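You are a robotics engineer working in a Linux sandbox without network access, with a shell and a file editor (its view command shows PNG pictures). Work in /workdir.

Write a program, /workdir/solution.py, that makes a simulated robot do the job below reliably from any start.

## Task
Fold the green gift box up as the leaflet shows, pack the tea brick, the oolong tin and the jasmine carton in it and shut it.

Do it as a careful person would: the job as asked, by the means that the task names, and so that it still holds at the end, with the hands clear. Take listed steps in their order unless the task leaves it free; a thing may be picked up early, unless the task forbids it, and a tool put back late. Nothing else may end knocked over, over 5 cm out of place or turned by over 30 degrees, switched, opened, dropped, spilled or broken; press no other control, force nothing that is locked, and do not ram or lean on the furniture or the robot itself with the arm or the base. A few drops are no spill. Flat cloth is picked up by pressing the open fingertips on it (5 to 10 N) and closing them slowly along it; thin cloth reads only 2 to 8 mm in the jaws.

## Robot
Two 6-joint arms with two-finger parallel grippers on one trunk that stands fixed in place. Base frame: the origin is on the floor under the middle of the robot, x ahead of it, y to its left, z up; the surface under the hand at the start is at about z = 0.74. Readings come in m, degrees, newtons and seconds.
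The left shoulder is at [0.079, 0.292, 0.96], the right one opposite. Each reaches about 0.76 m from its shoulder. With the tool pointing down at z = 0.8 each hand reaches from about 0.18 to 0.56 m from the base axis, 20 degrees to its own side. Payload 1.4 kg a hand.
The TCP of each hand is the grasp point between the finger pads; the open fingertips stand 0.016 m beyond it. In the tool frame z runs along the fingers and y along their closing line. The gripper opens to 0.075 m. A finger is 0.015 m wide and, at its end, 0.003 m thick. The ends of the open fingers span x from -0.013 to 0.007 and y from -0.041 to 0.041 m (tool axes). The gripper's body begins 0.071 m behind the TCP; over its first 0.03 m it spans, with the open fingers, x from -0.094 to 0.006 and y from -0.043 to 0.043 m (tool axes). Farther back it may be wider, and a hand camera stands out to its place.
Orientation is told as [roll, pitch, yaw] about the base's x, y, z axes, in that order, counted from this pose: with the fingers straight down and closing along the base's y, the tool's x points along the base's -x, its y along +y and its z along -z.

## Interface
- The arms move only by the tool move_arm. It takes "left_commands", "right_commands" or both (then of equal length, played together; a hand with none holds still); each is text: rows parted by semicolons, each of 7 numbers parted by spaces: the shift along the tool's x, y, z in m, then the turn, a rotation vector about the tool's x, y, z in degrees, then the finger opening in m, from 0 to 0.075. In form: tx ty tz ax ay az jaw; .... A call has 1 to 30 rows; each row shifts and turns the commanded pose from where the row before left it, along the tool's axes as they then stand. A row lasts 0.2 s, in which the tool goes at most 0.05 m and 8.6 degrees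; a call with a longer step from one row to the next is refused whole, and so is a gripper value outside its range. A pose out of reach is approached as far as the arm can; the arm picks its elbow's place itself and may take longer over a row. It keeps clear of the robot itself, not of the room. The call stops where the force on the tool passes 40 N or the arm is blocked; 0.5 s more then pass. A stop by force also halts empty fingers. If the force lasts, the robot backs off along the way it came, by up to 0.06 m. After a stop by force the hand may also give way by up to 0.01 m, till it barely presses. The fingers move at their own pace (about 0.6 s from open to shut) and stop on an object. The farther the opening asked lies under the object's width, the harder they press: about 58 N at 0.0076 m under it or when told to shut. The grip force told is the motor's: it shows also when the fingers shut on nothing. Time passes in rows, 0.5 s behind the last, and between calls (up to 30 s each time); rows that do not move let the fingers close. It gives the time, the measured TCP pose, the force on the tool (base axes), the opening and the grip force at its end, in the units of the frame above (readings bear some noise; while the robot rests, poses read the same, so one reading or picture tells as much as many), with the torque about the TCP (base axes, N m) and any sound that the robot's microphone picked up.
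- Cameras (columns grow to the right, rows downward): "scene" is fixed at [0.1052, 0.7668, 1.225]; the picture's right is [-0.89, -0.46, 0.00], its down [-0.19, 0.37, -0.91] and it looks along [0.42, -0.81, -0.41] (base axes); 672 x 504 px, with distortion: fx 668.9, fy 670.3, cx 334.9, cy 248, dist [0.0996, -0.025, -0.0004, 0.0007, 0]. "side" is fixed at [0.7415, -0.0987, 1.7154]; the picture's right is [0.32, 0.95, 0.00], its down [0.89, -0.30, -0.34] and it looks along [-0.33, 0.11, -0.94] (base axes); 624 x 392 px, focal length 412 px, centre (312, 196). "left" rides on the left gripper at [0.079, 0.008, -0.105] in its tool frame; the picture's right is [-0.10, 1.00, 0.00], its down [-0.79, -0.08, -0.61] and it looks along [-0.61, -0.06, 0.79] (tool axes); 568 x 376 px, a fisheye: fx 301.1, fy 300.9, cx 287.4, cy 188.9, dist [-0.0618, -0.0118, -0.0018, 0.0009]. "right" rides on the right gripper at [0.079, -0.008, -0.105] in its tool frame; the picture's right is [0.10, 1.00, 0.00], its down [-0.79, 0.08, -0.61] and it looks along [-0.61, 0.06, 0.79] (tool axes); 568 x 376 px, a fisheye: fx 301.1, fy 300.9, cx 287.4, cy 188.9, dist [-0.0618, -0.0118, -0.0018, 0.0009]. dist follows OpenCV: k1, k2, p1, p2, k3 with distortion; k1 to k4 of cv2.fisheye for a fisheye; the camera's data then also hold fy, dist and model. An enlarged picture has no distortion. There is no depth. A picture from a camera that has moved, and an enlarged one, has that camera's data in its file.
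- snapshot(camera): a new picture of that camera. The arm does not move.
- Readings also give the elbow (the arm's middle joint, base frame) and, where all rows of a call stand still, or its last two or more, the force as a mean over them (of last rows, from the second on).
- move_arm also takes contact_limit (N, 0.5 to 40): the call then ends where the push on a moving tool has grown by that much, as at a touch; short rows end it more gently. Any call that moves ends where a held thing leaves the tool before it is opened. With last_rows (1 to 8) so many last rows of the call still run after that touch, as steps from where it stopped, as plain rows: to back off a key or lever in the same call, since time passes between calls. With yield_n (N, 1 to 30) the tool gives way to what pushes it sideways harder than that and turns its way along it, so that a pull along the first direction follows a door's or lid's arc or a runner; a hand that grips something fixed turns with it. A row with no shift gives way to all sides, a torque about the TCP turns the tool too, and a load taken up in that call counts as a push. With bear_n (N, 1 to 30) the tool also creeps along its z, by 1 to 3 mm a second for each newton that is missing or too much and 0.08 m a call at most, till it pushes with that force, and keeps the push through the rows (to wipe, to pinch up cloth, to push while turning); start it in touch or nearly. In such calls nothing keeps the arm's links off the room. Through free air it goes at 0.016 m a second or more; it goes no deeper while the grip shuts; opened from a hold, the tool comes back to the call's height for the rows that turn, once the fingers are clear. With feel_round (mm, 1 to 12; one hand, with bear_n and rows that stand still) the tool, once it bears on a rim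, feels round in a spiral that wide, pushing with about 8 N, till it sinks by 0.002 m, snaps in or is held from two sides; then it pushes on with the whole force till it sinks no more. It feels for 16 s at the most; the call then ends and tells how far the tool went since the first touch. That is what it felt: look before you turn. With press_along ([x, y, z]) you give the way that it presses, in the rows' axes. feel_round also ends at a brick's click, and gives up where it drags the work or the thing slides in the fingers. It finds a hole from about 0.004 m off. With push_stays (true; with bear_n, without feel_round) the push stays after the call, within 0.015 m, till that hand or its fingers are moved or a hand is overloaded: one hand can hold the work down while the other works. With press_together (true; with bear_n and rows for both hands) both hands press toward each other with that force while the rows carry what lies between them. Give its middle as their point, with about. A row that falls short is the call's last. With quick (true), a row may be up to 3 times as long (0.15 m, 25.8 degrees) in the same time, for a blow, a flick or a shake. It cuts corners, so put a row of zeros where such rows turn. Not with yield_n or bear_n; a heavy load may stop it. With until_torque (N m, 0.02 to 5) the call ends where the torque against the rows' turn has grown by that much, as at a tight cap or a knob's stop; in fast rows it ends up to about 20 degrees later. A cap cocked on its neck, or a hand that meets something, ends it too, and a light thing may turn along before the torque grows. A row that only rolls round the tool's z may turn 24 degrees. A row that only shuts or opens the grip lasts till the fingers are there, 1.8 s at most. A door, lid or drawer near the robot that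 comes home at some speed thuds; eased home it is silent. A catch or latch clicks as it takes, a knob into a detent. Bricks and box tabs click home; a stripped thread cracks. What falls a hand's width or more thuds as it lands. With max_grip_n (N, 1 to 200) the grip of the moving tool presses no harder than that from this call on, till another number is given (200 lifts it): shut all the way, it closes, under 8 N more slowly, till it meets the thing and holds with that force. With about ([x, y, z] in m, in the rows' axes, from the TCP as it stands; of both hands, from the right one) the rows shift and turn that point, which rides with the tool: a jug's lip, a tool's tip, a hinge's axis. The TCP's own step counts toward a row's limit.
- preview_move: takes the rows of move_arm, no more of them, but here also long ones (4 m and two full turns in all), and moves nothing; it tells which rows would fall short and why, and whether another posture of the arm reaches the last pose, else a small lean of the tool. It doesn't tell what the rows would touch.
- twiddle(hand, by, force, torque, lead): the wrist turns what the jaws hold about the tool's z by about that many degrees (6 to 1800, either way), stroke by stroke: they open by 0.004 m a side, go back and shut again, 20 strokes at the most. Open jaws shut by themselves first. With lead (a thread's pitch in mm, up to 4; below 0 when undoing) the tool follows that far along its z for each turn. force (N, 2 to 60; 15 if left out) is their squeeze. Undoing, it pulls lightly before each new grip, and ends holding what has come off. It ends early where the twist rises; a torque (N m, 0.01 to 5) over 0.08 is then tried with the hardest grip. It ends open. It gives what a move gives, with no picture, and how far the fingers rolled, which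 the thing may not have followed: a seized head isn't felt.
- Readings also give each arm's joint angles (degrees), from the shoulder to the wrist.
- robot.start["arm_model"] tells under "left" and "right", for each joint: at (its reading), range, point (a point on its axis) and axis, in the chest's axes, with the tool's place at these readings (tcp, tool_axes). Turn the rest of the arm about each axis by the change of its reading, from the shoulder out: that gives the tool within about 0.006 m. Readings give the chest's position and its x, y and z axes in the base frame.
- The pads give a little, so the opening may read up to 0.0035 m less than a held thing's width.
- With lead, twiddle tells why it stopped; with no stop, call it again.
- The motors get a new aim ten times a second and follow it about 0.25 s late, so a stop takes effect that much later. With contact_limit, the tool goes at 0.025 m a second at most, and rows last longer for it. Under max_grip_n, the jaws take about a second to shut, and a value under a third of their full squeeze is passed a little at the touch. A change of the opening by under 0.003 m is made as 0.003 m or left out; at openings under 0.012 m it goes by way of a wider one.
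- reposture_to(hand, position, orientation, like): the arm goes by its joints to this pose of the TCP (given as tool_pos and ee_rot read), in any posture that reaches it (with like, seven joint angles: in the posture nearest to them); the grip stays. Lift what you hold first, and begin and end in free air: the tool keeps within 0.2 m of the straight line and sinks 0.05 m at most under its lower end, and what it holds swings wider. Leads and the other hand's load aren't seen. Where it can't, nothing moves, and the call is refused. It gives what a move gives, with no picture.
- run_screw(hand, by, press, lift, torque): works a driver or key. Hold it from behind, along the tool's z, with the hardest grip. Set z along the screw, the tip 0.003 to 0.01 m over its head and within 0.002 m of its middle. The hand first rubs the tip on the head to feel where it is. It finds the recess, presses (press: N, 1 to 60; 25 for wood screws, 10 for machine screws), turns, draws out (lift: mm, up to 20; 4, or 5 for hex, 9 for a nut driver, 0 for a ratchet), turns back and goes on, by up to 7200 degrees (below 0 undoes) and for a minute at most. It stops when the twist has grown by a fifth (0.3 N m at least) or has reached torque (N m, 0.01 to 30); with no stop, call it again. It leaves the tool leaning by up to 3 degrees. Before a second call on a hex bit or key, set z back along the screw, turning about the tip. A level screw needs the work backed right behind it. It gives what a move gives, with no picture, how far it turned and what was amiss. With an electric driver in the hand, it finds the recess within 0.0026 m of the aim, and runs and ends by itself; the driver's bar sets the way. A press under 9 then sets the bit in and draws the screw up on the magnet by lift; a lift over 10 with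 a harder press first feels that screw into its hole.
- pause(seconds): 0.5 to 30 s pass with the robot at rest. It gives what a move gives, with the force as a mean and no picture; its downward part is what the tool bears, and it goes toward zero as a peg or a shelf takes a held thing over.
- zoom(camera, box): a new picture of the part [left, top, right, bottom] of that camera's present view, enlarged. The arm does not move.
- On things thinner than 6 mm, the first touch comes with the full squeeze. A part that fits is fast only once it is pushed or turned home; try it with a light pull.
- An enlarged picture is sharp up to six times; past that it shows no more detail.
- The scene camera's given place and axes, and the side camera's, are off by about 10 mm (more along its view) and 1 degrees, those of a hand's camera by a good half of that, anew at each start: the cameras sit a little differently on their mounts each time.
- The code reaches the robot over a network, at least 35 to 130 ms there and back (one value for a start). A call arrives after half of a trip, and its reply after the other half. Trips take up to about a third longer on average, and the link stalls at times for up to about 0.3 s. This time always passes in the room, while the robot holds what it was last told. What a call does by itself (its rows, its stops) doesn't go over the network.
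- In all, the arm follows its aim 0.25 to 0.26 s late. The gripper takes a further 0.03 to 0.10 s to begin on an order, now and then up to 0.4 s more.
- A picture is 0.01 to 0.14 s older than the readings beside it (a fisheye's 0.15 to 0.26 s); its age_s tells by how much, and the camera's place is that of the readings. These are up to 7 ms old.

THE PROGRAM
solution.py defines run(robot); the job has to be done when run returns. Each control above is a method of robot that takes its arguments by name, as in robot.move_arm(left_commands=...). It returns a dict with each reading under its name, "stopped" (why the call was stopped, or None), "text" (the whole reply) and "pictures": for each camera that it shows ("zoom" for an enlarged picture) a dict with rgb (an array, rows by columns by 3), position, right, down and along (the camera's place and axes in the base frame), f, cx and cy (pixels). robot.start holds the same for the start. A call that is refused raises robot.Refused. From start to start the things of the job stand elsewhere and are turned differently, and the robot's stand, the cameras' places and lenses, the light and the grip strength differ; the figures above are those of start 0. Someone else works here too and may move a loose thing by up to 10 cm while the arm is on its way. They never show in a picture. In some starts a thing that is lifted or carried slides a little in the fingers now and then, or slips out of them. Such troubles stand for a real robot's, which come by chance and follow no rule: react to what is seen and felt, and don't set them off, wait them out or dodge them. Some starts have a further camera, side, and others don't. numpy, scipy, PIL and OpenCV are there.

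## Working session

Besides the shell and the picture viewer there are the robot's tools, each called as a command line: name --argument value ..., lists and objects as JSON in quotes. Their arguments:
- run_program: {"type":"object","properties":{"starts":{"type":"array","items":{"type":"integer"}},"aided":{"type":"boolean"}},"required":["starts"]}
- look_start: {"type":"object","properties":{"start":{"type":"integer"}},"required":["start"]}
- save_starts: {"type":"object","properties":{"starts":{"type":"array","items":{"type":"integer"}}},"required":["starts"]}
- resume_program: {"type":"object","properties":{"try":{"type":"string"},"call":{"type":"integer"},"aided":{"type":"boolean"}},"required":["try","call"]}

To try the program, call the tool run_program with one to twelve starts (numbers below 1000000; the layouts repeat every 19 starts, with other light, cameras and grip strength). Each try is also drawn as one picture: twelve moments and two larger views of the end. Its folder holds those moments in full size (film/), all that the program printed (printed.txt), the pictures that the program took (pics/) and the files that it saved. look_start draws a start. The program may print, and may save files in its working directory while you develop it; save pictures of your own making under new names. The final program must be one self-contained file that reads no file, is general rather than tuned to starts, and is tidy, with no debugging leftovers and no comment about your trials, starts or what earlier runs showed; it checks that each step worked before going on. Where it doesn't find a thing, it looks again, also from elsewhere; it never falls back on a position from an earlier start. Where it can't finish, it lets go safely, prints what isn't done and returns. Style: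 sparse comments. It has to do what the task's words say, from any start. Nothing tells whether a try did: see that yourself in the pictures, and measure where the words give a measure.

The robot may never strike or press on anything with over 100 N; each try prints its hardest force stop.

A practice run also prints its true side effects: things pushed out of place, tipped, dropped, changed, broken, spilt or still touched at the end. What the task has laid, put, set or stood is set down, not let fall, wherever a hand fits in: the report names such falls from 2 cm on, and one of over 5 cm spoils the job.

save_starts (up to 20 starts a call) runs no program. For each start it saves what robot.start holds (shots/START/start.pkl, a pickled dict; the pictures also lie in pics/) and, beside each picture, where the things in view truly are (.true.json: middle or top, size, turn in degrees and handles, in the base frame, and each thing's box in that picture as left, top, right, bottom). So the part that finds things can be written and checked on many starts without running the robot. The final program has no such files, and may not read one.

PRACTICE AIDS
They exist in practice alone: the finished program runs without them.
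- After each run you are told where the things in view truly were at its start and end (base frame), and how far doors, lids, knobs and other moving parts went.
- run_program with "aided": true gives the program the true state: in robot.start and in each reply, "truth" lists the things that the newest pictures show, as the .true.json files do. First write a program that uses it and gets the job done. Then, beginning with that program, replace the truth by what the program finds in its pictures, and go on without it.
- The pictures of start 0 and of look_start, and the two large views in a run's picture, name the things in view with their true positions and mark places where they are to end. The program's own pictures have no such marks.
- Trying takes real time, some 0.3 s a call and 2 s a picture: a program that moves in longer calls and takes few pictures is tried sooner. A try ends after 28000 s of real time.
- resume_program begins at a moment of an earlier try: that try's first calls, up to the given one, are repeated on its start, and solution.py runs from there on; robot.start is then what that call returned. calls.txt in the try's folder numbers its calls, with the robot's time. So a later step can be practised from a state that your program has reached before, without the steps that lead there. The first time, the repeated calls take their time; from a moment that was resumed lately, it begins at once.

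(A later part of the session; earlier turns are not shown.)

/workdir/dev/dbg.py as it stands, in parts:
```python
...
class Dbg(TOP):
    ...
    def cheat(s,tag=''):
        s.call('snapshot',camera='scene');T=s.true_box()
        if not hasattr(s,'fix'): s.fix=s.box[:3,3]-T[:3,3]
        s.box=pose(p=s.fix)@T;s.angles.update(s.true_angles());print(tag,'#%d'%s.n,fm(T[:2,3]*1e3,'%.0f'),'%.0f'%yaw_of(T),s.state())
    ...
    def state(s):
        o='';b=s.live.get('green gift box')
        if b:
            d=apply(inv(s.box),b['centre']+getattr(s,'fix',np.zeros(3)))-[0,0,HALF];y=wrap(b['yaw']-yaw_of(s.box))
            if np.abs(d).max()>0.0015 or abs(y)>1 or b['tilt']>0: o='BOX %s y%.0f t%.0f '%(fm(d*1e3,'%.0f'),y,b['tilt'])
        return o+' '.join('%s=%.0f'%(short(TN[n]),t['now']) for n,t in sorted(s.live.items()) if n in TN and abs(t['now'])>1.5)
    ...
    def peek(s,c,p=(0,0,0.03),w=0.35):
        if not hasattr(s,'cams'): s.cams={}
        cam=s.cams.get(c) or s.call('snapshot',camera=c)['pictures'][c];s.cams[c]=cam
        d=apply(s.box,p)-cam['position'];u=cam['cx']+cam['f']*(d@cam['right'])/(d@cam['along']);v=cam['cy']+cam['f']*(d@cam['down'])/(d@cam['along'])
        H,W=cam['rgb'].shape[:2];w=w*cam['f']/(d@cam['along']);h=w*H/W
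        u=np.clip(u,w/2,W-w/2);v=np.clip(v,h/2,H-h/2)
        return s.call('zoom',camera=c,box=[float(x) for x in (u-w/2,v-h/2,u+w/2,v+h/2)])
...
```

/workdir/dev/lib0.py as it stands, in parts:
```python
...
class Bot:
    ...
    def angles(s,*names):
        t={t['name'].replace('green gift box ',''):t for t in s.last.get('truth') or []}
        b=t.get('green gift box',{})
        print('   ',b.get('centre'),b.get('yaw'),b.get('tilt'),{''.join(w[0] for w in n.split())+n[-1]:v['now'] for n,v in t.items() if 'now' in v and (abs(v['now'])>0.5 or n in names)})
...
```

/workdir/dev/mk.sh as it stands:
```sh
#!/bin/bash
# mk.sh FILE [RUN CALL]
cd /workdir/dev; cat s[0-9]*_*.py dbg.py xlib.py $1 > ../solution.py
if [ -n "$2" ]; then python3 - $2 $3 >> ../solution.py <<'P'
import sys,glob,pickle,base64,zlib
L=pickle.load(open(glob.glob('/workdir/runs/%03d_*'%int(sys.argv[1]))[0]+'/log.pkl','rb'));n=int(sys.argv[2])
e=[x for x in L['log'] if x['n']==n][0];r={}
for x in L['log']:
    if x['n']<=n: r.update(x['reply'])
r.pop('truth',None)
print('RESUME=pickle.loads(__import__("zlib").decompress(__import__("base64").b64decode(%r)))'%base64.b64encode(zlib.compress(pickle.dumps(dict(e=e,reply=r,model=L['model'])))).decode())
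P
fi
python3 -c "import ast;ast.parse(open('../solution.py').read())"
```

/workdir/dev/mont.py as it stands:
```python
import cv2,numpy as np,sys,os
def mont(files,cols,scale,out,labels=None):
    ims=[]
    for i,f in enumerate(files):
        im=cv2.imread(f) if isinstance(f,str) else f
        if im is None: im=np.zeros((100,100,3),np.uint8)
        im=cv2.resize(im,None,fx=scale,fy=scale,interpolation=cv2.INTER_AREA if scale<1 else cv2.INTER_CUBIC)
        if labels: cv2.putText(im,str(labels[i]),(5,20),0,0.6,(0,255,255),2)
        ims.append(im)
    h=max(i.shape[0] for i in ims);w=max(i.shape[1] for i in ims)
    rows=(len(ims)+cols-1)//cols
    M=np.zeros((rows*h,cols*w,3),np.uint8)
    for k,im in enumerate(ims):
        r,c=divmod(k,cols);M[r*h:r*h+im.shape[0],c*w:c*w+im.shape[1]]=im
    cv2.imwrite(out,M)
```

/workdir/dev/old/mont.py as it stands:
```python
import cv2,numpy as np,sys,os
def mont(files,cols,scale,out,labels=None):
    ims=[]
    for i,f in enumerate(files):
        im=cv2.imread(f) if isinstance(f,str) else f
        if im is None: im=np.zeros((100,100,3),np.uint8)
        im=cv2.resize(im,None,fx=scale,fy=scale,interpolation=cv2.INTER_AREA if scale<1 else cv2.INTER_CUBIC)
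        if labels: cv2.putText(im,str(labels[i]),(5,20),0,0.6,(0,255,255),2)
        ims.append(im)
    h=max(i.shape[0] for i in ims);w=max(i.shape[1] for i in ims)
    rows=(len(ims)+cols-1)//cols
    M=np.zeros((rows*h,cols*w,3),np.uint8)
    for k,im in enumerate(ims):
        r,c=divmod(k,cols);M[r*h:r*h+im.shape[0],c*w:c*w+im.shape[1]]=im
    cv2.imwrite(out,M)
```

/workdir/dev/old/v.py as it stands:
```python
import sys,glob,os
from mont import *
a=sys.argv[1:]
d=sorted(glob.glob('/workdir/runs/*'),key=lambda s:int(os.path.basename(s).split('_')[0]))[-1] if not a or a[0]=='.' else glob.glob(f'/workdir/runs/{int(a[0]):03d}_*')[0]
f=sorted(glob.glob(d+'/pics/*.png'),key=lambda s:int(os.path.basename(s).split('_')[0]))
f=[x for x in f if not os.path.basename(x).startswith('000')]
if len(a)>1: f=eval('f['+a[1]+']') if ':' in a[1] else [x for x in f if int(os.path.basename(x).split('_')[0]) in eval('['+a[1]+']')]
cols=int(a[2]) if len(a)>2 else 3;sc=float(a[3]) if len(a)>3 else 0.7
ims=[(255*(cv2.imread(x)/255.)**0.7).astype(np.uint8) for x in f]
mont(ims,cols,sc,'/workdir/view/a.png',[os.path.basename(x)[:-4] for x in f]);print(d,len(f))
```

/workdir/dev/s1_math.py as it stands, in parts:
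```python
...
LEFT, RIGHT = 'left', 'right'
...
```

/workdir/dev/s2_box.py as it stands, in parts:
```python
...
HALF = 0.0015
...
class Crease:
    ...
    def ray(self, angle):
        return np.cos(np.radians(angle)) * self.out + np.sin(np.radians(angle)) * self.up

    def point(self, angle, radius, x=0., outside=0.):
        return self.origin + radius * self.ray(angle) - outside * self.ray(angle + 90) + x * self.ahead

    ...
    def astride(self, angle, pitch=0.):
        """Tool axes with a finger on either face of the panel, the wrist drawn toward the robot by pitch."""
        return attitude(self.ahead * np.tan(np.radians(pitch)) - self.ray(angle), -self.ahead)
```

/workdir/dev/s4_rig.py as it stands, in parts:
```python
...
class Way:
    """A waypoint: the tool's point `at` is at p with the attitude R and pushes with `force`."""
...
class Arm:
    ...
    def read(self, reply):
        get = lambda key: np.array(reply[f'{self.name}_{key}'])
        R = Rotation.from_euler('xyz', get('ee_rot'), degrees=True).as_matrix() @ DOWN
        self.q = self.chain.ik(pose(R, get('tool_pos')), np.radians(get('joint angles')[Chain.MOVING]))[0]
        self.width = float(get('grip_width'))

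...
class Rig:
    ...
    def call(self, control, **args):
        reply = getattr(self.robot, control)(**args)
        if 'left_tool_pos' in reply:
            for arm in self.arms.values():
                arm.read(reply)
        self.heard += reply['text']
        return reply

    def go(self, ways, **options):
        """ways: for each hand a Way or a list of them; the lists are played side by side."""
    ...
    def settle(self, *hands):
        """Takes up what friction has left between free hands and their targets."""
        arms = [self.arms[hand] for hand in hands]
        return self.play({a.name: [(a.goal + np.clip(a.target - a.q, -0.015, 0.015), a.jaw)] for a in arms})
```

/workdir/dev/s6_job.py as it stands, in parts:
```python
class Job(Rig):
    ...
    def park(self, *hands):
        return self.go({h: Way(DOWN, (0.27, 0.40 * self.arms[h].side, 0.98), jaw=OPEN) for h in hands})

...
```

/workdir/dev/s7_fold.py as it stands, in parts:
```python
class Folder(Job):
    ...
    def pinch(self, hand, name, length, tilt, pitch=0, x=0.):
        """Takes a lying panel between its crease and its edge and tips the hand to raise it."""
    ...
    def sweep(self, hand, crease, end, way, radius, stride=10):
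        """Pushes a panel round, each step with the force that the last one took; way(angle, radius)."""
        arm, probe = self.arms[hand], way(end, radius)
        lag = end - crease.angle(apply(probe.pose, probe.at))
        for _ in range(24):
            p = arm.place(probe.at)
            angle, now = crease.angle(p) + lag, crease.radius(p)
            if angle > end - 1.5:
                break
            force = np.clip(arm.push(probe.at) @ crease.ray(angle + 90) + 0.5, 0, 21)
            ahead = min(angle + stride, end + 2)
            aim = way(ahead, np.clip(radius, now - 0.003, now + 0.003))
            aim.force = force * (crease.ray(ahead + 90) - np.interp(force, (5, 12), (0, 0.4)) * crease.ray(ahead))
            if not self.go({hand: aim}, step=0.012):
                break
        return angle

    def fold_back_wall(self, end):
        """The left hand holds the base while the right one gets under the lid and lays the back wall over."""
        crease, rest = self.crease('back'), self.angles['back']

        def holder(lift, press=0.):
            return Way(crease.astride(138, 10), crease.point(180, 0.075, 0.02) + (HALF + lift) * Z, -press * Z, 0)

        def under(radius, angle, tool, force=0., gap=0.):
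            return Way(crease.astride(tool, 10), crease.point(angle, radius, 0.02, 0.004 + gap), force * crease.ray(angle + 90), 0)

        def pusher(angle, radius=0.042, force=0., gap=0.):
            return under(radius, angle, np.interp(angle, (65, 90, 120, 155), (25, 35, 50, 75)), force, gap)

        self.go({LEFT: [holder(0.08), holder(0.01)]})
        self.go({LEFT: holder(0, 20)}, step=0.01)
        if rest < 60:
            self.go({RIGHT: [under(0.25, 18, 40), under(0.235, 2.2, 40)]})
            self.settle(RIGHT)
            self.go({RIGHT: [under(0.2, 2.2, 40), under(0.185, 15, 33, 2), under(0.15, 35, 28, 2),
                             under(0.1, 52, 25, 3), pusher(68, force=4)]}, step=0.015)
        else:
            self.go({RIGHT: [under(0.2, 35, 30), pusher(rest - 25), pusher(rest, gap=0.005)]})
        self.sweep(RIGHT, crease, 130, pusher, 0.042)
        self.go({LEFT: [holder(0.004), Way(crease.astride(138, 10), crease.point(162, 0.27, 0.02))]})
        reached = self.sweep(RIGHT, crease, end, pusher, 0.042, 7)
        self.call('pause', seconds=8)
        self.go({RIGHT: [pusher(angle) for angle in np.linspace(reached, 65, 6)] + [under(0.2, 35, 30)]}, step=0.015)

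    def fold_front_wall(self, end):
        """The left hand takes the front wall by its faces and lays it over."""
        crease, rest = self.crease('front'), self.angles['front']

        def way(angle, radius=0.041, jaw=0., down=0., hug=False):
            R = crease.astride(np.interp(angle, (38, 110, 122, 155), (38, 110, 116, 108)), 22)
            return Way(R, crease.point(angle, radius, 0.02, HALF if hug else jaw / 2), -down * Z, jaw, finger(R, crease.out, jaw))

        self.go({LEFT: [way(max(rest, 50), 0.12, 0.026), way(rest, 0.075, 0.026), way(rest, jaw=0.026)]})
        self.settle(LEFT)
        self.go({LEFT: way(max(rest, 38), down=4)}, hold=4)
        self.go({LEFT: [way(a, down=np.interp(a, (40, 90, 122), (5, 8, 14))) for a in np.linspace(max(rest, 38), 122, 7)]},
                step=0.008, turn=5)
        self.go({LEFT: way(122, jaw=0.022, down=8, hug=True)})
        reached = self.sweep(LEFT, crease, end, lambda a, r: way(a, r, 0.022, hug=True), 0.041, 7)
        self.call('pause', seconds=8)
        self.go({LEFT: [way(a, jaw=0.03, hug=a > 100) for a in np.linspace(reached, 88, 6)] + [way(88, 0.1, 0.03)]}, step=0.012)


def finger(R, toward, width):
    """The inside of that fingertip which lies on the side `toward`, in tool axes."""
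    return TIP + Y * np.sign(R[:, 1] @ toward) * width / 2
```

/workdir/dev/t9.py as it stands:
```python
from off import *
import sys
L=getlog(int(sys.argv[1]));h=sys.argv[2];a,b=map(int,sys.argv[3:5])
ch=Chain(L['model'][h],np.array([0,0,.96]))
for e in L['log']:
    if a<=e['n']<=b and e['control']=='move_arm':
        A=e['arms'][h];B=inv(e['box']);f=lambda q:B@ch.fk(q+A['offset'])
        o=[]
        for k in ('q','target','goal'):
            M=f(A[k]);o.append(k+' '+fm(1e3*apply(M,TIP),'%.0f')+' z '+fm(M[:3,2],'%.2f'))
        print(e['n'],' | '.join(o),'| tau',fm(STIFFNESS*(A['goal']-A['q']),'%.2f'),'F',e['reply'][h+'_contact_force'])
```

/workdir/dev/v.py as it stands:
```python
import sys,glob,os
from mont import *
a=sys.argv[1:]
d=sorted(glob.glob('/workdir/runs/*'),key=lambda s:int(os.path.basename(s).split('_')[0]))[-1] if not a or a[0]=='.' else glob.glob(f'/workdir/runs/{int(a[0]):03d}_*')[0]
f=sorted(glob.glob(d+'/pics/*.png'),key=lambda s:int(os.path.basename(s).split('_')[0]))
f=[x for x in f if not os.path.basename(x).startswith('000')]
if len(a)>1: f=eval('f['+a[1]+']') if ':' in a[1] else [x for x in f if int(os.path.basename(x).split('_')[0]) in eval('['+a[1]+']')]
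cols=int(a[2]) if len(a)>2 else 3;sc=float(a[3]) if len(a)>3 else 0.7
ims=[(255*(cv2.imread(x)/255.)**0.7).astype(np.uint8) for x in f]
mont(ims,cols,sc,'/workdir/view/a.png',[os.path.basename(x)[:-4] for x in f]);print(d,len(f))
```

resume_program --try "018_start1" --call 68 --aided true

```text
start 1: the program ran to its end; ended at 220 s after 41 calls; force stops 0; side effects: none; picture: runs/032_start1/film.png
truly, at the start (base frame, m): green gift box middle [0.416, -0.169, 0.741], turned 175.0 degrees; tea brick middle [0.422, 0.198, 0.75], turned -94.0 degrees; green gift box inside top [0.415, -0.173, 0.743], turned 175.0 degrees; oolong tin middle [0.396, 0.279, 0.751], turned -149.0 degrees; jasmine carton middle [0.462, -0.5, 0.751], turned 97.0 degrees; green gift box right back ear middle [0.296, -0.241, 0.741], turned to 0.0 degrees (shut 90.0, open 0.0); green gift box right outer wall middle [0.294, -0.159, 0.741], turned to -0.0 degrees (shut 90.0, open 0.0); green gift box back wall middle [0.409, -0.252, 0.741], turned to -0.0 degrees (shut 90.0, open 0.0); green gift box right lid wing middle [0.299, -0.325, 0.741], turned to 0.0 degrees (shut 90.0, open 0.0); green gift box right wall top middle [0.261, -0.156, 0.741], turned to 0.0 degrees (shut 90.0, open 0.0); green gift box right inner wall middle [0.23, -0.153, 0.741], turned to 0.0 degrees (shut 90.0, open 0.0); green gift box lid middle [0.402, -0.333, 0.741], turned to -0.0 degrees (shut 90.0, open 0.0); green gift box right front ear middle [0.309, -0.078, 0.741], turned to -0.0 degrees (shut 90.0, open 0.0); green gift box front wall middle [0.423, -0.087, 0.741], turned to 0.0 degrees (shut 90.0, open 0.0); green gift box tuck flap middle [0.395, -0.41, 0.741],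 turned to -0.0 degrees (shut 90.0, open 0.0); green gift box left back ear middle [0.522, -0.26, 0.741], turned to 0.0 degrees (shut 90.0, open 0.0)
truly, at the end (base frame, m): green gift box middle [0.392, 0.074, 0.741], turned -176.0 degrees; tea brick middle [0.421, 0.208, 0.75], turned -86.0 degrees; green gift box inside top [0.392, 0.07, 0.743], turned -176.0 degrees; oolong tin middle [0.396, 0.279, 0.751], turned -149.0 degrees; jasmine carton middle [0.462, -0.5, 0.751], turned 97.0 degrees; green gift box front wall middle [0.386, 0.156, 0.742], turned to 0.1 degrees (shut 90.0, open 0.0); green gift box left front ear middle [0.5, 0.163, 0.742], turned to 1.3 degrees (shut 90.0, open 0.0); green gift box right front ear middle [0.273, 0.148, 0.742], turned to 0.0 degrees (shut 90.0, open 0.0); green gift box left outer wall middle [0.514, 0.082, 0.742], turned to 0.2 degrees (shut 90.0, open 0.0); green gift box right outer wall middle [0.269, 0.066, 0.742], turned to 0.1 degrees (shut 90.0, open 0.0); green gift box back wall middle [0.396, 0.007, 0.768], turned to 63.9 degrees (shut 90.0, open 0.0); green gift box left wall top middle [0.546, 0.084, 0.742], turned to 0.3 degrees (shut 90.0, open 0.0); green gift box right wall top middle [0.237, 0.064, 0.742], turned to -0.2 degrees (shut 90.0, open 0.0); green gift box lid middle [0.398, -0.028, 0.841], turned to 1.2 degrees (shut 90.0, open 0.0); green gift box left back ear middle [0.509, 0.015, 0.766], turned to 0.3 degrees (shut 90.0, open 0.0); green gift box left inner wall middle [0.578, 0.086, 0.742], turned to 0.2 degrees (shut 90.0, open 0.0)
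truly, parts that move: green gift box right back ear turns from 90 (shut) to 0 (open) degrees: 0 at the start, 0 to 0.1 on the way, 0.1 at the end; green gift box right outer wall turns from 90 (shut) to 0 (open) degrees: -0 at the start, -0 to 0.2 on the way, 0.1 at the end; green gift box back wall turns from 90 (shut) to 0 (open) degrees: -0 at the start, -0 to 129.8 on the way, 63.9 at the end; green gift box right lid wing turns from 90 (shut) to 0 (open) degrees: 0 at the start, 0 to 0.3 on the way, 0.2 at the end; green gift box right wall top turns from 90 (shut) to 0 (open) degrees: 0 at the start, -0.2 to 0 on the way, -0.2 at the end; green gift box right inner wall turns from 90 (shut) to 0 (open) degrees: 0 at the start, 0 to 0 on the way, 0 at the end; green gift box lid turns from 90 (shut) to 0 (open) degrees: -0 at the start, -0.1 to 1.2 on the way, 1.2 at the end; green gift box right front ear turns from 90 (shut) to 0 (open) degrees: -0 at the start, -0 to -0 on the way, 0 at the end
 #69 387 -5 -179 
True
tuck #79 387 -8 -179 tuck=5
True
tuck #89 385 -3 -179 tuck=12
back #106 392 74 -176 back=64 tuck=13
```

```bash
cd /workdir; cat runs/032_start1/trace.txt | cut -c1-150 | sed 's/fold_//;s/_wall//'
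```

```text
#70 pinch:600 r 1 241 7 f 0 -0 -1 g75 | 
#71 pinch:601 r 2 240 4 f -0 -0 -1 g75 | 
#72 pinch:602 r 2 244 -2 f 0 3 -20 g75 | 
#73 pinch:603 r 2 241 -2 f 0 2 -20 g64 | BOX 0 3 1 y0 t0 
#74 pinch:606 r 2 240 4 f -0 4 -18 g63 | BOX 0 3 1 y0 t0 tuck=13
#75 pinch:606 r 2 239 7 f -0 4 -18 g62 | BOX 0 3 1 y0 t0 tuck=19
#77 pinch:611 r 2 245 11 f -0 0 -1 g75 | BOX 0 3 1 y0 t0 tuck=5
#78 pinch:612 r 1 241 80 f -0 -0 2 g75 | BOX 0 3 1 y0 t0 tuck=5
#80 pinch:600 r -1 242 8 f 0 -0 -2 g75 | tuck=5
#81 pinch:601 r 1 240 4 f 0 -0 -1 g75 | tuck=5
#82 pinch:602 r 3 244 -3 f 0 3 -20 g75 | tuck=5
#83 pinch:603 r 3 240 -3 f 0 2 -20 g65 | BOX 0 2 1 y0 t0 tuck=5
#84 pinch:606 r 2 244 4 f -0 3 -18 g54 | BOX 0 2 1 y0 t0 tuck=19
#85 pinch:606 r 2 241 11 f -0 2 -18 g49 | tuck=29
#87 pinch:611 r 3 246 20 f -0 -0 -2 g75 | BOX 1 -2 1 y0 t0 tuck=12
#88 pinch:612 r 3 240 80 f -0 -0 2 g75 | BOX 2 -5 1 y0 t0 tuck=12
#90 back:645 l -23 -22 16 f -0 2 -1 g0 | tuck=12
#91 back:646 l -14 -32 -6 f -0 3 -20 g0 | tuck=12
#92 back:648 r -19 289 9 f 0 -1 -0 g0 | tuck=12
#93 back:649 r -18 287 5 f 0 0 1 g0 | tuck=12
#94 back:650 r -23 71 55 f 0 -5 -2 g0 | back=74 tuck=13
#95 back:654 r -21 54 59 f 1 -1 0 g0 | back=92 tuck=13
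#96 back:654 r -21 42 57 f 1 -0 -1 g0 | back=104 tuck=13
#97 back:654 r -22 31 54 f 0 0 -1 g0 | back=116 tuck=13
#98 back:654 r -22 23 50 f 0 -1 -2 g0 | back=124 tuck=13
#99 back:654 r -21 19 46 f 0 -2 -2 g0 | back=130 tuck=13
#100 back:655 l -18 -202 82 f 0 -1 1 g0 | BOX -8 -55 1 y0 t0 back=78 tuck=13
#101 back:656 r -17 10 36 f 0 -0 -0 g0 | BOX -7 -69 1 y1 t0 back=79 tuck=13
#102 back:656 r -19 8 28 f 0 0 -0 g0 | BOX -8 -76 1 y2 t0 back=82 tuck=13
#103 back:656 r -17 8 20 f -0 -0 -1 g0 | BOX -8 -77 1 y3 t0 back=81 tuck=13
#105 back:658 r -17 218 109 f 0 2 1 g0 | BOX -8 -77 -0 y3 t0 back=64 tuck=13
#109 park:512 r 153 458 238 f 0 0 2 g75 | back=64
```

```bash
cd /workdir/dev; python3 - <<'E'
s=open('s7_fold.py').read()
a=s.index("    def fold_back_wall(");b=s.index("    def fold_front_wall(")
s=s[:a]+'''    def fold_back_wall(self, end):
        """The left hand holds the base while the right one gets under the lid and lays the back wall over."""
        crease, rest = self.crease('back'), self.angles['back']
        lying = rest < 45

        def holder(lift, press=0.):
            spot = crease.point(180, 0.072 if lying else 0.097, 0.01)
            return Way(crease.astride(138 if lying else 142, 10), spot + (HALF + lift) * Z, -press * Z, 0)

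        def under(radius, angle, tool, force=0., gap=0.):
            return Way(crease.astride(tool, 10), crease.point(angle, radius, 0.01, 0.004 + gap), force * crease.ray(angle + 90), 0)

        def pusher(angle, radius=0.042, force=0., gap=0.):
            return under(radius, angle, np.interp(angle, (65, 90, 120, 155), (30, 35, 50, 75)), force, gap)

        self.go({LEFT: [holder(0.08), holder(0.01)]})
        self.go({LEFT: holder(0, 18 if lying else 12)}, step=0.01)
        if lying:
            self.go({RIGHT: [under(0.25, 18, 40), under(0.235, 2.2, 40)]})
            self.settle(RIGHT)
            self.go({RIGHT: [under(0.2, 2.2, 40), under(0.185, 15, 33, 2), under(0.15, 35, 28, 2),
                             under(0.09, 52, 25, 2), pusher(65, 0.036, 2)]}, step=0.015)
        else:
            self.go({RIGHT: [under(0.2, 30, 35), pusher(rest, 0.045, gap=0.02), pusher(rest, gap=0.005)]})
            self.settle(RIGHT)
        reached = self.sweep(RIGHT, crease, 132 if lying else end, pusher, 0.042)
        self.call('pause', seconds=4 if lying else 8)
        self.go({RIGHT: [pusher(angle) for angle in np.linspace(reached, 60, 6)] + [under(0.2, 30, 35)]}, step=0.015)
        self.go({LEFT: [holder(0.002), holder(0.06)]}, step=0.015)

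'''+s[b:]
s=s.replace("np.interp(force, (5, 12), (0, 0.4))","np.interp(ahead, (100, 130), (0, 0.45))")
open('s7_fold.py','w').write(s)
E
cat > x8.py <<'E'
def main(b):
    b.cheat()
    for i in range(2):
        b.fold_back_wall(162);b.cheat('back')
    b.peek('scene');b.park(RIGHT)
    if b.angles['back']<70: return
    for i in range(4):
        print(b.pinch(LEFT,'front',.0575,30 if i else 15,15*(i>0),.02));b.cheat('front')
        if b.angles['front']>24: break
    b.fold_front_wall(160);b.park(LEFT);b.cheat('front');b.peek('scene')
E
./mk.sh x8.py 32 89; python3 dry.py 80;python3 dry.py 20; cat > tr.sh <<'E'
#!/bin/bash
d=$(ls -d /workdir/runs/* | sort | tail -1); cat $d/trace.txt | sed 's/fold_//;s/_wall//' | awk -v a=${1:-0} -v b=${2:-99999} '{n=substr($1,2)+0; if(n>=a&&n<=b) print}' | cut -c1-${3:-170}
E
chmod +x tr.sh
```

```text
dry: 4 lines []
dry: 4 lines []
```

resume_program --try "032_start1" --call 89 --aided true

```text
start 1: the program ran to its end; ended at 347 s after 85 calls; force stops 0; side effects: none; picture: runs/033_start1/film.png
truly, at the start (base frame, m): green gift box middle [0.416, -0.169, 0.741], turned 175.0 degrees; tea brick middle [0.422, 0.198, 0.75], turned -94.0 degrees; green gift box inside top [0.415, -0.173, 0.743], turned 175.0 degrees; oolong tin middle [0.396, 0.279, 0.751], turned -149.0 degrees; jasmine carton middle [0.462, -0.5, 0.751], turned 97.0 degrees; green gift box right back ear middle [0.296, -0.241, 0.741], turned to 0.0 degrees (shut 90.0, open 0.0); green gift box right outer wall middle [0.294, -0.159, 0.741], turned to -0.0 degrees (shut 90.0, open 0.0); green gift box back wall middle [0.409, -0.252, 0.741], turned to -0.0 degrees (shut 90.0, open 0.0); green gift box right lid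 wing middle [0.299, -0.325, 0.741], turned to 0.0 degrees (shut 90.0, open 0.0); green gift box right wall top middle [0.261, -0.156, 0.741], turned to 0.0 degrees (shut 90.0, open 0.0); green gift box right inner wall middle [0.23, -0.153, 0.741], turned to 0.0 degrees (shut 90.0, open 0.0); green gift box lid middle [0.402, -0.333, 0.741], turned to -0.0 degrees (shut 90.0, open 0.0); green gift box right front ear middle [0.309, -0.078, 0.741], turned to -0.0 degrees (shut 90.0, open 0.0); green gift box front wall middle [0.423, -0.087, 0.741], turned to 0.0 degrees (shut 90.0, open 0.0); green gift box tuck flap middle [0.395, -0.41, 0.741], turned to -0.0 degrees (shut 90.0, open 0.0); green gift box left back ear middle [0.522, -0.26, 0.741], turned to 0.0 degrees (shut 90.0, open 0.0)
truly, at the end (base frame, m): green gift box middle [0.401, 0.027, 0.741], turned -173.0 degrees; tea brick middle [0.432, 0.174, 0.75], turned -91.0 degrees; green gift box inside top [0.401, 0.023, 0.743], turned -173.0 degrees; oolong tin middle [0.396, 0.279, 0.751], turned -149.0 degrees; jasmine carton middle [0.462, -0.5, 0.751], turned 97.0 degrees; green gift box tuck flap middle [0.416, -0.105, 0.912], turned to 12.7 degrees (shut 90.0, open 0.0); green gift box right lid wing middle [0.31, -0.088, 0.841], turned to 0.2 degrees (shut 90.0, open 0.0); green gift box lid middle [0.413, -0.076, 0.84], turned to -0.0 degrees (shut 90.0, open 0.0); green gift box right front ear middle [0.279, 0.095, 0.742], turned to 0.8 degrees (shut 90.0, open 0.0); green gift box front wall middle [0.392, 0.109, 0.742], turned to 0.1 degrees (shut 90.0, open 0.0); green gift box right back ear middle [0.296, -0.052, 0.766], turned to 0.0 degrees (shut 90.0, open 0.0); green gift box left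 lid wing middle [0.515, -0.064, 0.841], turned to 0.2 degrees (shut 90.0, open 0.0); green gift box back wall middle [0.409, -0.04, 0.768], turned to 63.6 degrees (shut 90.0, open 0.0); green gift box left front ear middle [0.504, 0.121, 0.742], turned to 1.0 degrees (shut 90.0, open 0.0)
truly, parts that move: green gift box right back ear turns from 90 (shut) to 0 (open) degrees: 0 at the start, 0 to 0.1 on the way, 0 at the end; green gift box right outer wall turns from 90 (shut) to 0 (open) degrees: -0 at the start, -0 to 0.4 on the way, 0.1 at the end; green gift box back wall turns from 90 (shut) to 0 (open) degrees: -0 at the start, -0 to 131.2 on the way, 63.6 at the end; green gift box right lid wing turns from 90 (shut) to 0 (open) degrees: 0 at the start, 0 to 0.3 on the way, 0.2 at the end; green gift box right wall top turns from 90 (shut) to 0 (open) degrees: 0 at the start, 0 to 0.7 on the way, 0.5 at the end; green gift box right inner wall turns from 90 (shut) to 0 (open) degrees: 0 at the start, 0 to 0.3 on the way, 0.3 at the end; green gift box lid turns from 90 (shut) to 0 (open) degrees: -0 at the start, -0.2 to 0.6 on the way, -0 at the end; green gift box right front ear turns from 90 (shut) to 0 (open) degrees: -0 at the start, -0 to 0.9 on the way, 0.8 at the end
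 #90 385 -3 -179 tuck=12
back #104 387 -9 -178 BOX 0 0 55 y0 t16 back=71 tuck=13
back #123 392 9 -177 BOX 0 0 57 y0 t16 back=72
False
front #133 396 32 -171 back=66
True
front #143 397 34 -171 back=66
True
front #153 398 35 -171 back=65
True
front #163 399 37 -171 back=65
front #173 401 27 -173 back=64 tuck=13
```

```bash
/workdir/dev/tr.sh
```

```text
#91 back:647 l -13 -19 16 f -0 2 -1 g0 | tuck=12
#92 back:648 l -4 -27 -6 f -0 3 -18 g0 | tuck=12
#93 back:650 r -8 289 9 f -0 -1 -0 g0 | tuck=12
#94 back:651 r -9 287 5 f 0 0 0 g0 | tuck=12
#95 back:652 r -13 75 53 f -1 -8 -5 g0 | back=70 tuck=13
#96 back:657 r -10 54 60 f 1 -1 1 g0 | back=91 tuck=13
#97 back:657 r -11 42 58 f 1 -0 -1 g0 | back=104 tuck=13
#98 back:657 r -11 30 53 f 1 0 -1 g0 | back=116 tuck=13
#99 back:657 r -12 23 50 f 0 -1 -2 g0 | back=125 tuck=13
#100 back:657 r -11 18 45 f 0 -1 -3 g0 | back=131 tuck=13
#102 back:659 r -8 227 96 f 0 1 1 g0 | back=73 tuck=13
#103 back:660 l -8 -19 58 f -0 -1 1 g0 | BOX -2 6 55 y1 t16 back=71 tuck=13
#105 back:647 l -12 -43 12 f 0 -0 1 g0 | BOX -6 -16 14 y0 t5 back=70 Lout=2
#106 back:648 l -6 -49 -4 f -0 2 -11 g0 | BOX -2 -21 -0 y0 t0 back=70 tuck=13
#107 back:655 r -10 76 38 f 0 0 0 g0 | BOX -2 -21 -0 y0 t0 back=70
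#108 back:656 r -10 76 38 f -0 1 0 g0 | BOX -2 -21 -0 y0 t0 back=70
#109 back:657 r -8 69 39 f 0 1 0 g0 | BOX -2 -21 -0 y0 t0 back=70
#110 back:657 r -7 63 40 f 0 1 1 g0 | BOX -2 -21 -0 y0 t0 back=70
#111 back:657 r -7 55 41 f 0 2 1 g0 | BOX -2 -21 -0 y0 t0 back=70
#112 back:657 r -8 49 41 f 0 1 1 g0 | BOX -2 -21 -0 y0 t0 back=73
#113 back:657 r -8 43 39 f 0 0 0 g0 | BOX -2 -21 -0 y0 t0 back=79
#114 back:657 r -8 39 36 f 0 -0 0 g0 | BOX -2 -21 -0 y0 t0 back=85
#115 back:657 r -8 35 32 f 0 -0 -0 g0 | BOX -2 -21 -0 y0 t0 back=91
#116 back:657 r -9 33 31 f -0 -2 -2 g0 | BOX -2 -21 -0 y0 t0 back=93
#117 back:657 r -7 34 24 f 0 -2 -3 g0 | BOX -2 -21 -0 y0 t0 back=93
#118 back:657 r -0 36 11 f 0 -0 0 g0 | BOX -2 -21 -0 y0 t0 back=94
#119 back:657 r -6 36 10 f -0 -0 -0 g0 | BOX -2 -21 -0 y0 t0 back=98
#121 back:659 r -8 226 96 f 1 2 1 g0 | BOX -2 -21 -0 y0 t0 back=73
#122 back:660 l -11 -44 58 f 1 -1 1 g0 | BOX -6 -18 57 y1 t16 back=72
#126 park:512 r 140 396 238 f 0 -0 2 g75 | BOX 1 -0 57 y0 t16 back=72
#127 pinch:600 l -22 -79 7 f -0 -0 -1 g75 | BOX -6 -16 1 y6 t0 back=67
#128 pinch:601 l -20 -81 4 f -0 -0 -0 g75 | BOX -6 -16 1 y6 t0 back=67
#129 pinch:602 l -19 -87 -5 f 0 -2 -20 g74 | BOX -6 -16 -0 y6 t0 back=67
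#130 pinch:603 l -20 -87 -5 f 0 -1 -20 g46 | BOX -6 -17 -0 y6 t0 back=67
#131 pinch:611 l -17 -86 -0 f -0 -1 -0 g75 | BOX -5 -23 1 y6 t0 back=66
#132 pinch:612 l -20 -81 79 f -0 -0 1 g75 | BOX -5 -23 1 y6 t0 back=66
#134 pinch:600 l -21 -79 5 f -0 -0 -0 g75 | back=66
#135 pinch:601 l -19 -81 3 f -0 -0 1 g75 | back=66
#136 pinch:602 l -12 -92 -5 f 0 -3 -20 g75 | back=66
#137 pinch:603 l -12 -89 -5 f -0 -2 -20 g59 | BOX 1 -3 1 y0 t0 back=66
#138 pinch:606 l -14 -79 1 f -0 -3 -18 g41 | BOX 0 -5 -0 y0 t0 back=66
#139 pinch:606 l -13 -69 6 f -1 -2 -18 g31 | BOX 0 -6 -0 y0 t0 back=66
#141 pinch:611 l -15 -89 21 f -0 1 -2 g74 | BOX 0 -6 -0 y0 t0 back=66
#142 pinch:612 l -19 -82 80 f 0 0 1 g74 | BOX -1 -2 -0 y0 t0 back=66
#144 pinch:600 l -22 -79 7 f -0 0 -1 g74 | back=66
#145 pinch:601 l -19 -81 4 f 0 0 -1 g74 | back=66
#146 pinch:602 l -11 -90 -4 f -0 -3 -21 g74 | back=66
#147 pinch:603 l -9 -87 -5 f -0 -3 -20 g59 | BOX -0 -2 1 y0 t0 back=65
#148 pinch:606 l -13 -78 1 f -1 -3 -18 g41 | BOX -0 -3 -0 y0 t0 back=65
#149 pinch:606 l -12 -66 5 f -1 -2 -18 g30 | BOX -0 -3 -0 y0 t0 back=65
#151 pinch:611 l -15 -86 21 f -1 1 -2 g74 | BOX -0 -3 -0 y0 t0 back=65
#152 pinch:612 l -20 -82 78 f 0 -0 2 g74 | back=65
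#154 pinch:600 l -21 -79 8 f -0 0 -1 g74 | back=65
#155 pinch:601 l -19 -81 5 f -0 0 -1 g74 | back=65
#156 pinch:602 l -11 -89 -4 f -0 -3 -21 g74 | back=65
#157 pinch:603 l -11 -88 -4 f -0 -2 -21 g60 | BOX 1 -3 1 y0 t0 back=65
#158 pinch:606 l -11 -78 1 f -1 -3 -18 g38 | BOX 0 -5 -0 y0 t0 back=65
#159 pinch:606 l -12 -69 6 f -1 -1 -19 g31 | BOX 0 -6 -0 y0 t0 back=65
#161 pinch:611 l -15 -90 22 f -0 1 -2 g75 | BOX 0 -6 -0 y0 t0 back=65
#162 pinch:612 l -18 -81 79 f 0 0 2 g75 | BOX -1 -2 -0 y0 t0 back=65
#164 front:670 l -33 -83 18 f -1 3 -6 g26 | BOX -0 4 1 y-2 t0 back=65
#165 front:671 l -32 -80 16 f -0 3 -7 g25 | BOX -0 5 -0 y-2 t0 back=65
#166 front:672 l -8 -96 8 f -0 -0 0 g0 | BOX -0 5 -0 y-2 t0 back=65
#167 front:673 l -5 -31 1 f -0 0 -3 g0 | BOX -0 5 -0 y-2 t0 back=65
#168 front:675 l -11 -21 9 f -0 0 -1 g22 | BOX -1 9 1 y-2 t1 back=64
#169 front:676 l -15 -20 6 f -0 1 -1 g22 | BOX -1 9 -0 y-2 t0 back=64
#171 front:678 l -19 -59 96 f 1 -0 2 g30 | BOX -0 10 -0 y-2 t0 back=64
#172 park:512 l 68 -383 239 f -0 0 1 g75 | BOX -0 10 -0 y-2 t0 back=64 tuck=13
```

```bash
cd /workdir/dev; ls ../runs/033_start1/pics ../runs/033_start1/film | tr '\n' ' '; python3 v.py . 2:4 2 0.95
```

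```text
../runs/033_start1/film: 00_136s.png 01_155s.png 02_176s.png 03_187s.png 04_210s.png 05_221s.png 06_242s.png 07_256s.png 08_277s.png 09_298s.png 10_339s.png 11_347s.png  ../runs/033_start1/pics: 115_scene.json 115_scene.png 116_scene.json 116_scene.png 133_scene.json 133_scene.png 154_scene.json 154_scene.png 155_scene.json 155_scene.png 156_zoom.json 156_zoom.png 165_scene.json 165_scene.png 176_scene.json 176_scene.png 187_scene.json 187_scene.png 198_scene.json 198_scene.png 209_scene.json 209_scene.png 210_zoom.json 210_zoom.png /workdir/runs/033_start1 2
```

View /workdir/view/a.png

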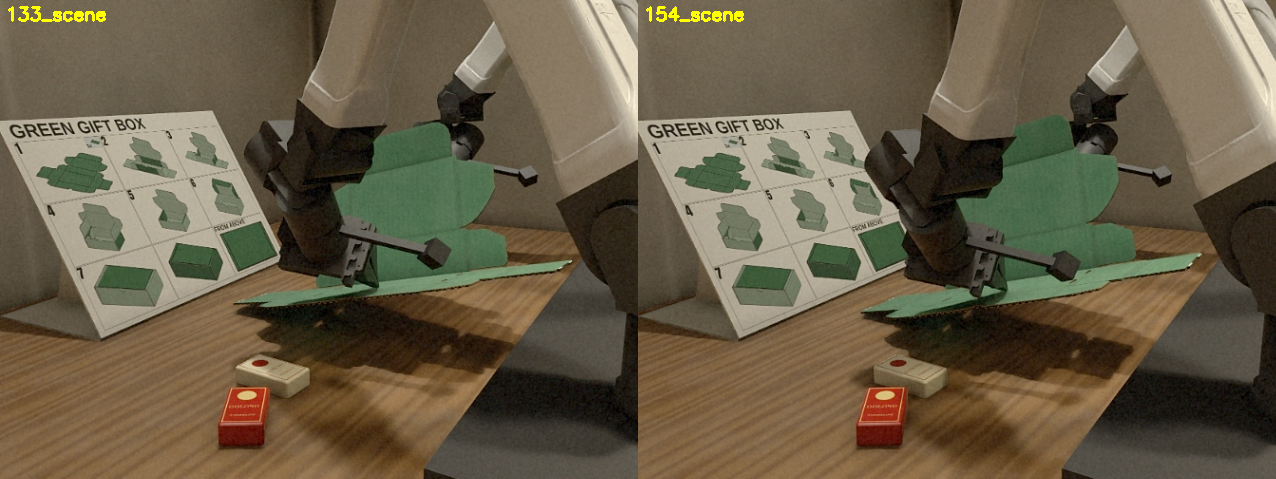

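```bash
cd /workdir/dev; cat > x9.py <<'E'
def main(b):
    b.cheat()
    for jaw,tool,press in ((0.012,42,18),(0.004,42,18),(0,65,18),(0,42,5),(0.012,36,12),(0,42,18)):
        c=b.crease('back')
        def holder(lift,press=0.,j=jaw):
            R=c.astride(180-tool,10)
            return Way(R,c.point(180,.072,.01)+(HALF+lift)*Z,-press*Z,j,finger(R,-Z,jaw))
        b.go({LEFT:[holder(.05),holder(.01)]});b.go({LEFT:holder(0,press)},step=.01);b.call('pause',seconds=5)
        b.go({LEFT:[holder(.002),holder(.02)]},step=.015);b.call('snapshot',camera='scene');print(jaw,tool,press,b.state(),'%.1f'%(1e3*b.arms[LEFT].width))
        b.go({LEFT:holder(.02,j=.03)},hold=2);b.cheat()
E
./mk.sh x9.py 32 89
```

```text
(no output)
```

resume_program --try "032_start1" --call 89 --aided true

```text
start 1: the program ran to its end; ended at 260 s after 43 calls; force stops 0; side effects: gift box is still touched; picture: runs/034_start1/film.png
truly, at the start (base frame, m): green gift box middle [0.416, -0.169, 0.741], turned 175.0 degrees; tea brick middle [0.422, 0.198, 0.75], turned -94.0 degrees; green gift box inside top [0.415, -0.173, 0.743], turned 175.0 degrees; oolong tin middle [0.396, 0.279, 0.751], turned -149.0 degrees; jasmine carton middle [0.462, -0.5, 0.751], turned 97.0 degrees; green gift box right back ear middle [0.296, -0.241, 0.741], turned to 0.0 degrees (shut 90.0, open 0.0); green gift box right outer wall middle [0.294, -0.159, 0.741], turned to -0.0 degrees (shut 90.0, open 0.0); green gift box back wall middle [0.409, -0.252, 0.741], turned to -0.0 degrees (shut 90.0, open 0.0); green gift box right lid wing middle [0.299, -0.325, 0.741], turned to 0.0 degrees (shut 90.0, open 0.0); green gift box right wall top middle [0.261, -0.156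, 0.741], turned to 0.0 degrees (shut 90.0, open 0.0); green gift box right inner wall middle [0.23, -0.153, 0.741], turned to 0.0 degrees (shut 90.0, open 0.0); green gift box lid middle [0.402, -0.333, 0.741], turned to -0.0 degrees (shut 90.0, open 0.0); green gift box right front ear middle [0.309, -0.078, 0.741], turned to -0.0 degrees (shut 90.0, open 0.0); green gift box front wall middle [0.423, -0.087, 0.741], turned to 0.0 degrees (shut 90.0, open 0.0); green gift box tuck flap middle [0.395, -0.41, 0.741], turned to -0.0 degrees (shut 90.0, open 0.0); green gift box left back ear middle [0.522, -0.26, 0.741], turned to 0.0 degrees (shut 90.0, open 0.0)
truly, at the end (base frame, m): green gift box middle [0.396, -0.013, 0.749], turned 180.0 degrees; tea brick middle [0.422, 0.198, 0.75], turned -94.0 degrees; green gift box inside top [0.396, -0.017, 0.75], turned 180.0 degrees; oolong tin middle [0.396, 0.279, 0.751], turned -149.0 degrees; jasmine carton middle [0.462, -0.5, 0.751], turned 97.0 degrees; green gift box front wall middle [0.396, 0.07, 0.748], turned to 0.1 degrees (shut 90.0, open 0.0); green gift box tuck flap middle [0.395, -0.254, 0.754], turned to 11.5 degrees (shut 90.0, open 0.0); green gift box lid middle [0.395, -0.177, 0.749], turned to -0.0 degrees (shut 90.0, open 0.0); green gift box back wall middle [0.396, -0.096, 0.749], turned to -0.6 degrees (shut 90.0, open 0.0); green gift box left front ear middle [0.509, 0.069, 0.742], turned to 2.8 degrees (shut 90.0, open 0.0); green gift box left outer wall middle [0.518, -0.013, 0.742], turned to 2.9 degrees (shut 90.0, open 0.0); green gift box right front ear middle [0.283, 0.069, 0.756], turned to 0.0 degrees (shut 90.0, open 0.0); green gift box right outer wall middle [0.273,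 -0.012, 0.757], turned to 0.2 degrees (shut 90.0, open 0.0); green gift box right lid wing middle [0.292, -0.177, 0.756], turned to 0.2 degrees (shut 90.0, open 0.0); green gift box left wall top middle [0.55, -0.013, 0.742], turned to 1.2 degrees (shut 90.0, open 0.0); green gift box left lid wing middle [0.498, -0.178, 0.743], turned to 1.3 degrees (shut 90.0, open 0.0)
truly, parts that move: green gift box right back ear turns from 90 (shut) to 0 (open) degrees: 0 at the start, 0 to 0.1 on the way, 0.1 at the end; green gift box right outer wall turns from 90 (shut) to 0 (open) degrees: -0 at the start, -0.2 to 0.7 on the way, 0.2 at the end; green gift box back wall turns from 90 (shut) to 0 (open) degrees: -0 at the start, -0.6 to 0.1 on the way, -0.6 at the end; green gift box right lid wing turns from 90 (shut) to 0 (open) degrees: 0 at the start, 0 to 0.3 on the way, 0.2 at the end; green gift box right wall top turns from 90 (shut) to 0 (open) degrees: 0 at the start, -0.3 to 0 on the way, -0.3 at the end; green gift box right inner wall turns from 90 (shut) to 0 (open) degrees: 0 at the start, 0 to 0 on the way, 0 at the end; green gift box lid turns from 90 (shut) to 0 (open) degrees: -0 at the start, -0 to 0.5 on the way, -0 at the end; green gift box right front ear turns from 90 (shut) to 0 (open) degrees: -0 at the start, -0.2 to 0.1 on the way, 0 at the end
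 #90 385 -3 -179 tuck=12
0.012 42 18 BOX -4 5 19 y-1 t7 Lout=3 tuck=12 12.2
 #97 389 -1 -180 BOX 0 0 12 y0 t5 Lfe=2 Lout=3 tuck=12
0.004 42 18 BOX -2 11 21 y-1 t7 Lout=3 tuck=12 4.2
 #104 389 -3 179 BOX -0 0 10 y0 t5 Lfe=2 Lout=3 tuck=12
0 65 18 BOX -3 15 1 y1 t0 tuck=12 0.0
 #111 392 -18 180 tuck=12
0 42 5 tuck=12 0.0
 #118 392 -18 180 tuck=12
0.012 36 12 tuck=12 12.2
 #125 392 -18 180 tuck=12
0 42 18 BOX -4 5 18 y0 t6 tuck=12 0.0
 #132 396 -13 180 BOX 0 0 8 y0 t4 Lfe=3 Lout=3 tuck=12
```

```bash
cd /workdir/dev
python3 - <<'E'
s=open('s7_fold.py').read()
s=s.replace("spot = crease.point(180, 0.072 if lying else 0.097, 0.01)","spot = crease.point(180, 0.07 if lying else 0.097, 0.01)")
s=s.replace("crease.astride(138 if lying else 142, 10)","crease.astride(124 if lying else 142, 10)")
s=s.replace("holder(0, 18 if lying else 12)","holder(0, 12 if lying else 9)")
s=s.replace("132 if lying else end","122 if lying else end")
open('s7_fold.py','w').write(s)
E
./mk.sh x8.py 32 89; python3 dry.py 80;python3 dry.py 20
```

```text
dry: 4 lines []
dry: 4 lines []
```

resume_program --try "032_start1" --call 89 --aided true

```text
start 1: the program ran to its end; ended at 251 s after 49 calls; force stops 0; side effects: none; picture: runs/035_start1/film.png
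truly, at the start (base frame, m): green gift box middle [0.416, -0.169, 0.741], turned 175.0 degrees; tea brick middle [0.422, 0.198, 0.75], turned -94.0 degrees; green gift box inside top [0.415, -0.173, 0.743], turned 175.0 degrees; oolong tin middle [0.396, 0.279, 0.751], turned -149.0 degrees; jasmine carton middle [0.462, -0.5, 0.751], turned 97.0 degrees; green gift box right back ear middle [0.296, -0.241, 0.741], turned to 0.0 degrees (shut 90.0, open 0.0); green gift box right outer wall middle [0.294, -0.159, 0.741], turned to -0.0 degrees (shut 90.0, open 0.0); green gift box back wall middle [0.409, -0.252, 0.741], turned to -0.0 degrees (shut 90.0, open 0.0); green gift box right lid wing middle [0.299, -0.325, 0.741], turned to 0.0 degrees (shut 90.0, open 0.0); green gift box right wall top middle [0.261, -0.156, 0.741], turned to 0.0 degrees (shut 90.0, open 0.0); green gift box right inner wall middle [0.23, -0.153, 0.741], turned to 0.0 degrees (shut 90.0, open 0.0); green gift box lid middle [0.402, -0.333, 0.741], turned to -0.0 degrees (shut 90.0, open 0.0); green gift box right front ear middle [0.309, -0.078, 0.741], turned to -0.0 degrees (shut 90.0, open 0.0); green gift box front wall middle [0.423, -0.087, 0.741], turned to 0.0 degrees (shut 90.0, open 0.0); green gift box tuck flap middle [0.395, -0.41, 0.741], turned to -0.0 degrees (shut 90.0, open 0.0); green gift box left back ear middle [0.522, -0.26, 0.741], turned to 0.0 degrees (shut 90.0, open 0.0)
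truly, at the end (base frame, m): green gift box middle [0.386, -0.003, 0.741], turned -179.0 degrees; tea brick middle [0.422, 0.198, 0.75], turned -94.0 degrees; green gift box inside top [0.387, -0.007, 0.743], turned -179.0 degrees; oolong tin middle [0.396, 0.279, 0.751], turned -149.0 degrees; jasmine carton middle [0.462, -0.5, 0.751], turned 97.0 degrees; green gift box front wall middle [0.385, 0.08, 0.742], turned to 0.3 degrees (shut 90.0, open 0.0); green gift box back wall middle [0.388, -0.069, 0.768], turned to 66.2 degrees (shut 90.0, open 0.0); green gift box left front ear middle [0.498, 0.081, 0.742], turned to 0.2 degrees (shut 90.0, open 0.0); green gift box right front ear middle [0.271, 0.076, 0.742], turned to 0.0 degrees (shut 90.0, open 0.0); green gift box left outer wall middle [0.509, -0.001, 0.742], turned to 0.0 degrees (shut 90.0, open 0.0); green gift box lid middle [0.389, -0.101, 0.843], turned to 0.2 degrees (shut 90.0, open 0.0); green gift box right outer wall middle [0.264, -0.006, 0.742], turned to 0.1 degrees (shut 90.0, open 0.0); green gift box left back ear middle [0.501, -0.066, 0.767], turned to 0.3 degrees (shut 90.0, open 0.0); green gift box left wall top middle [0.541, 0.0, 0.742], turned to 0.0 degrees (shut 90.0, open 0.0); green gift box right back ear middle [0.274, -0.071, 0.767], turned to 0.1 degrees (shut 90.0, open 0.0); green gift box left lid wing middle [0.492, -0.099, 0.843], turned to 0.2 degrees (shut 90.0, open 0.0)
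truly, parts that move: green gift box right back ear turns from 90 (shut) to 0 (open) degrees: 0 at the start, 0 to 0.1 on the way, 0.1 at the end; green gift box right outer wall turns from 90 (shut) to 0 (open) degrees: -0 at the start, -0 to 0.1 on the way, 0.1 at the end; green gift box back wall turns from 90 (shut) to 0 (open) degrees: -0 at the start, -0 to 122.2 on the way, 66.2 at the end; green gift box right lid wing turns from 90 (shut) to 0 (open) degrees: 0 at the start, 0 to 0.3 on the way, 0.2 at the end; green gift box right wall top turns from 90 (shut) to 0 (open) degrees: 0 at the start, 0 to 0 on the way, -0 at the end; green gift box right inner wall turns from 90 (shut) to 0 (open) degrees: 0 at the start, 0 to 0 on the way, 0 at the end; green gift box lid turns from 90 (shut) to 0 (open) degrees: -0 at the start, -0.4 to 0.4 on the way, 0.2 at the end; green gift box right front ear turns from 90 (shut) to 0 (open) degrees: -0 at the start, -0 to -0 on the way, 0 at the end
 #90 385 -3 -179 tuck=12
back #103 386 -3 -179 back=66 tuck=13
back #135 386 -3 -179 back=66 tuck=13
```

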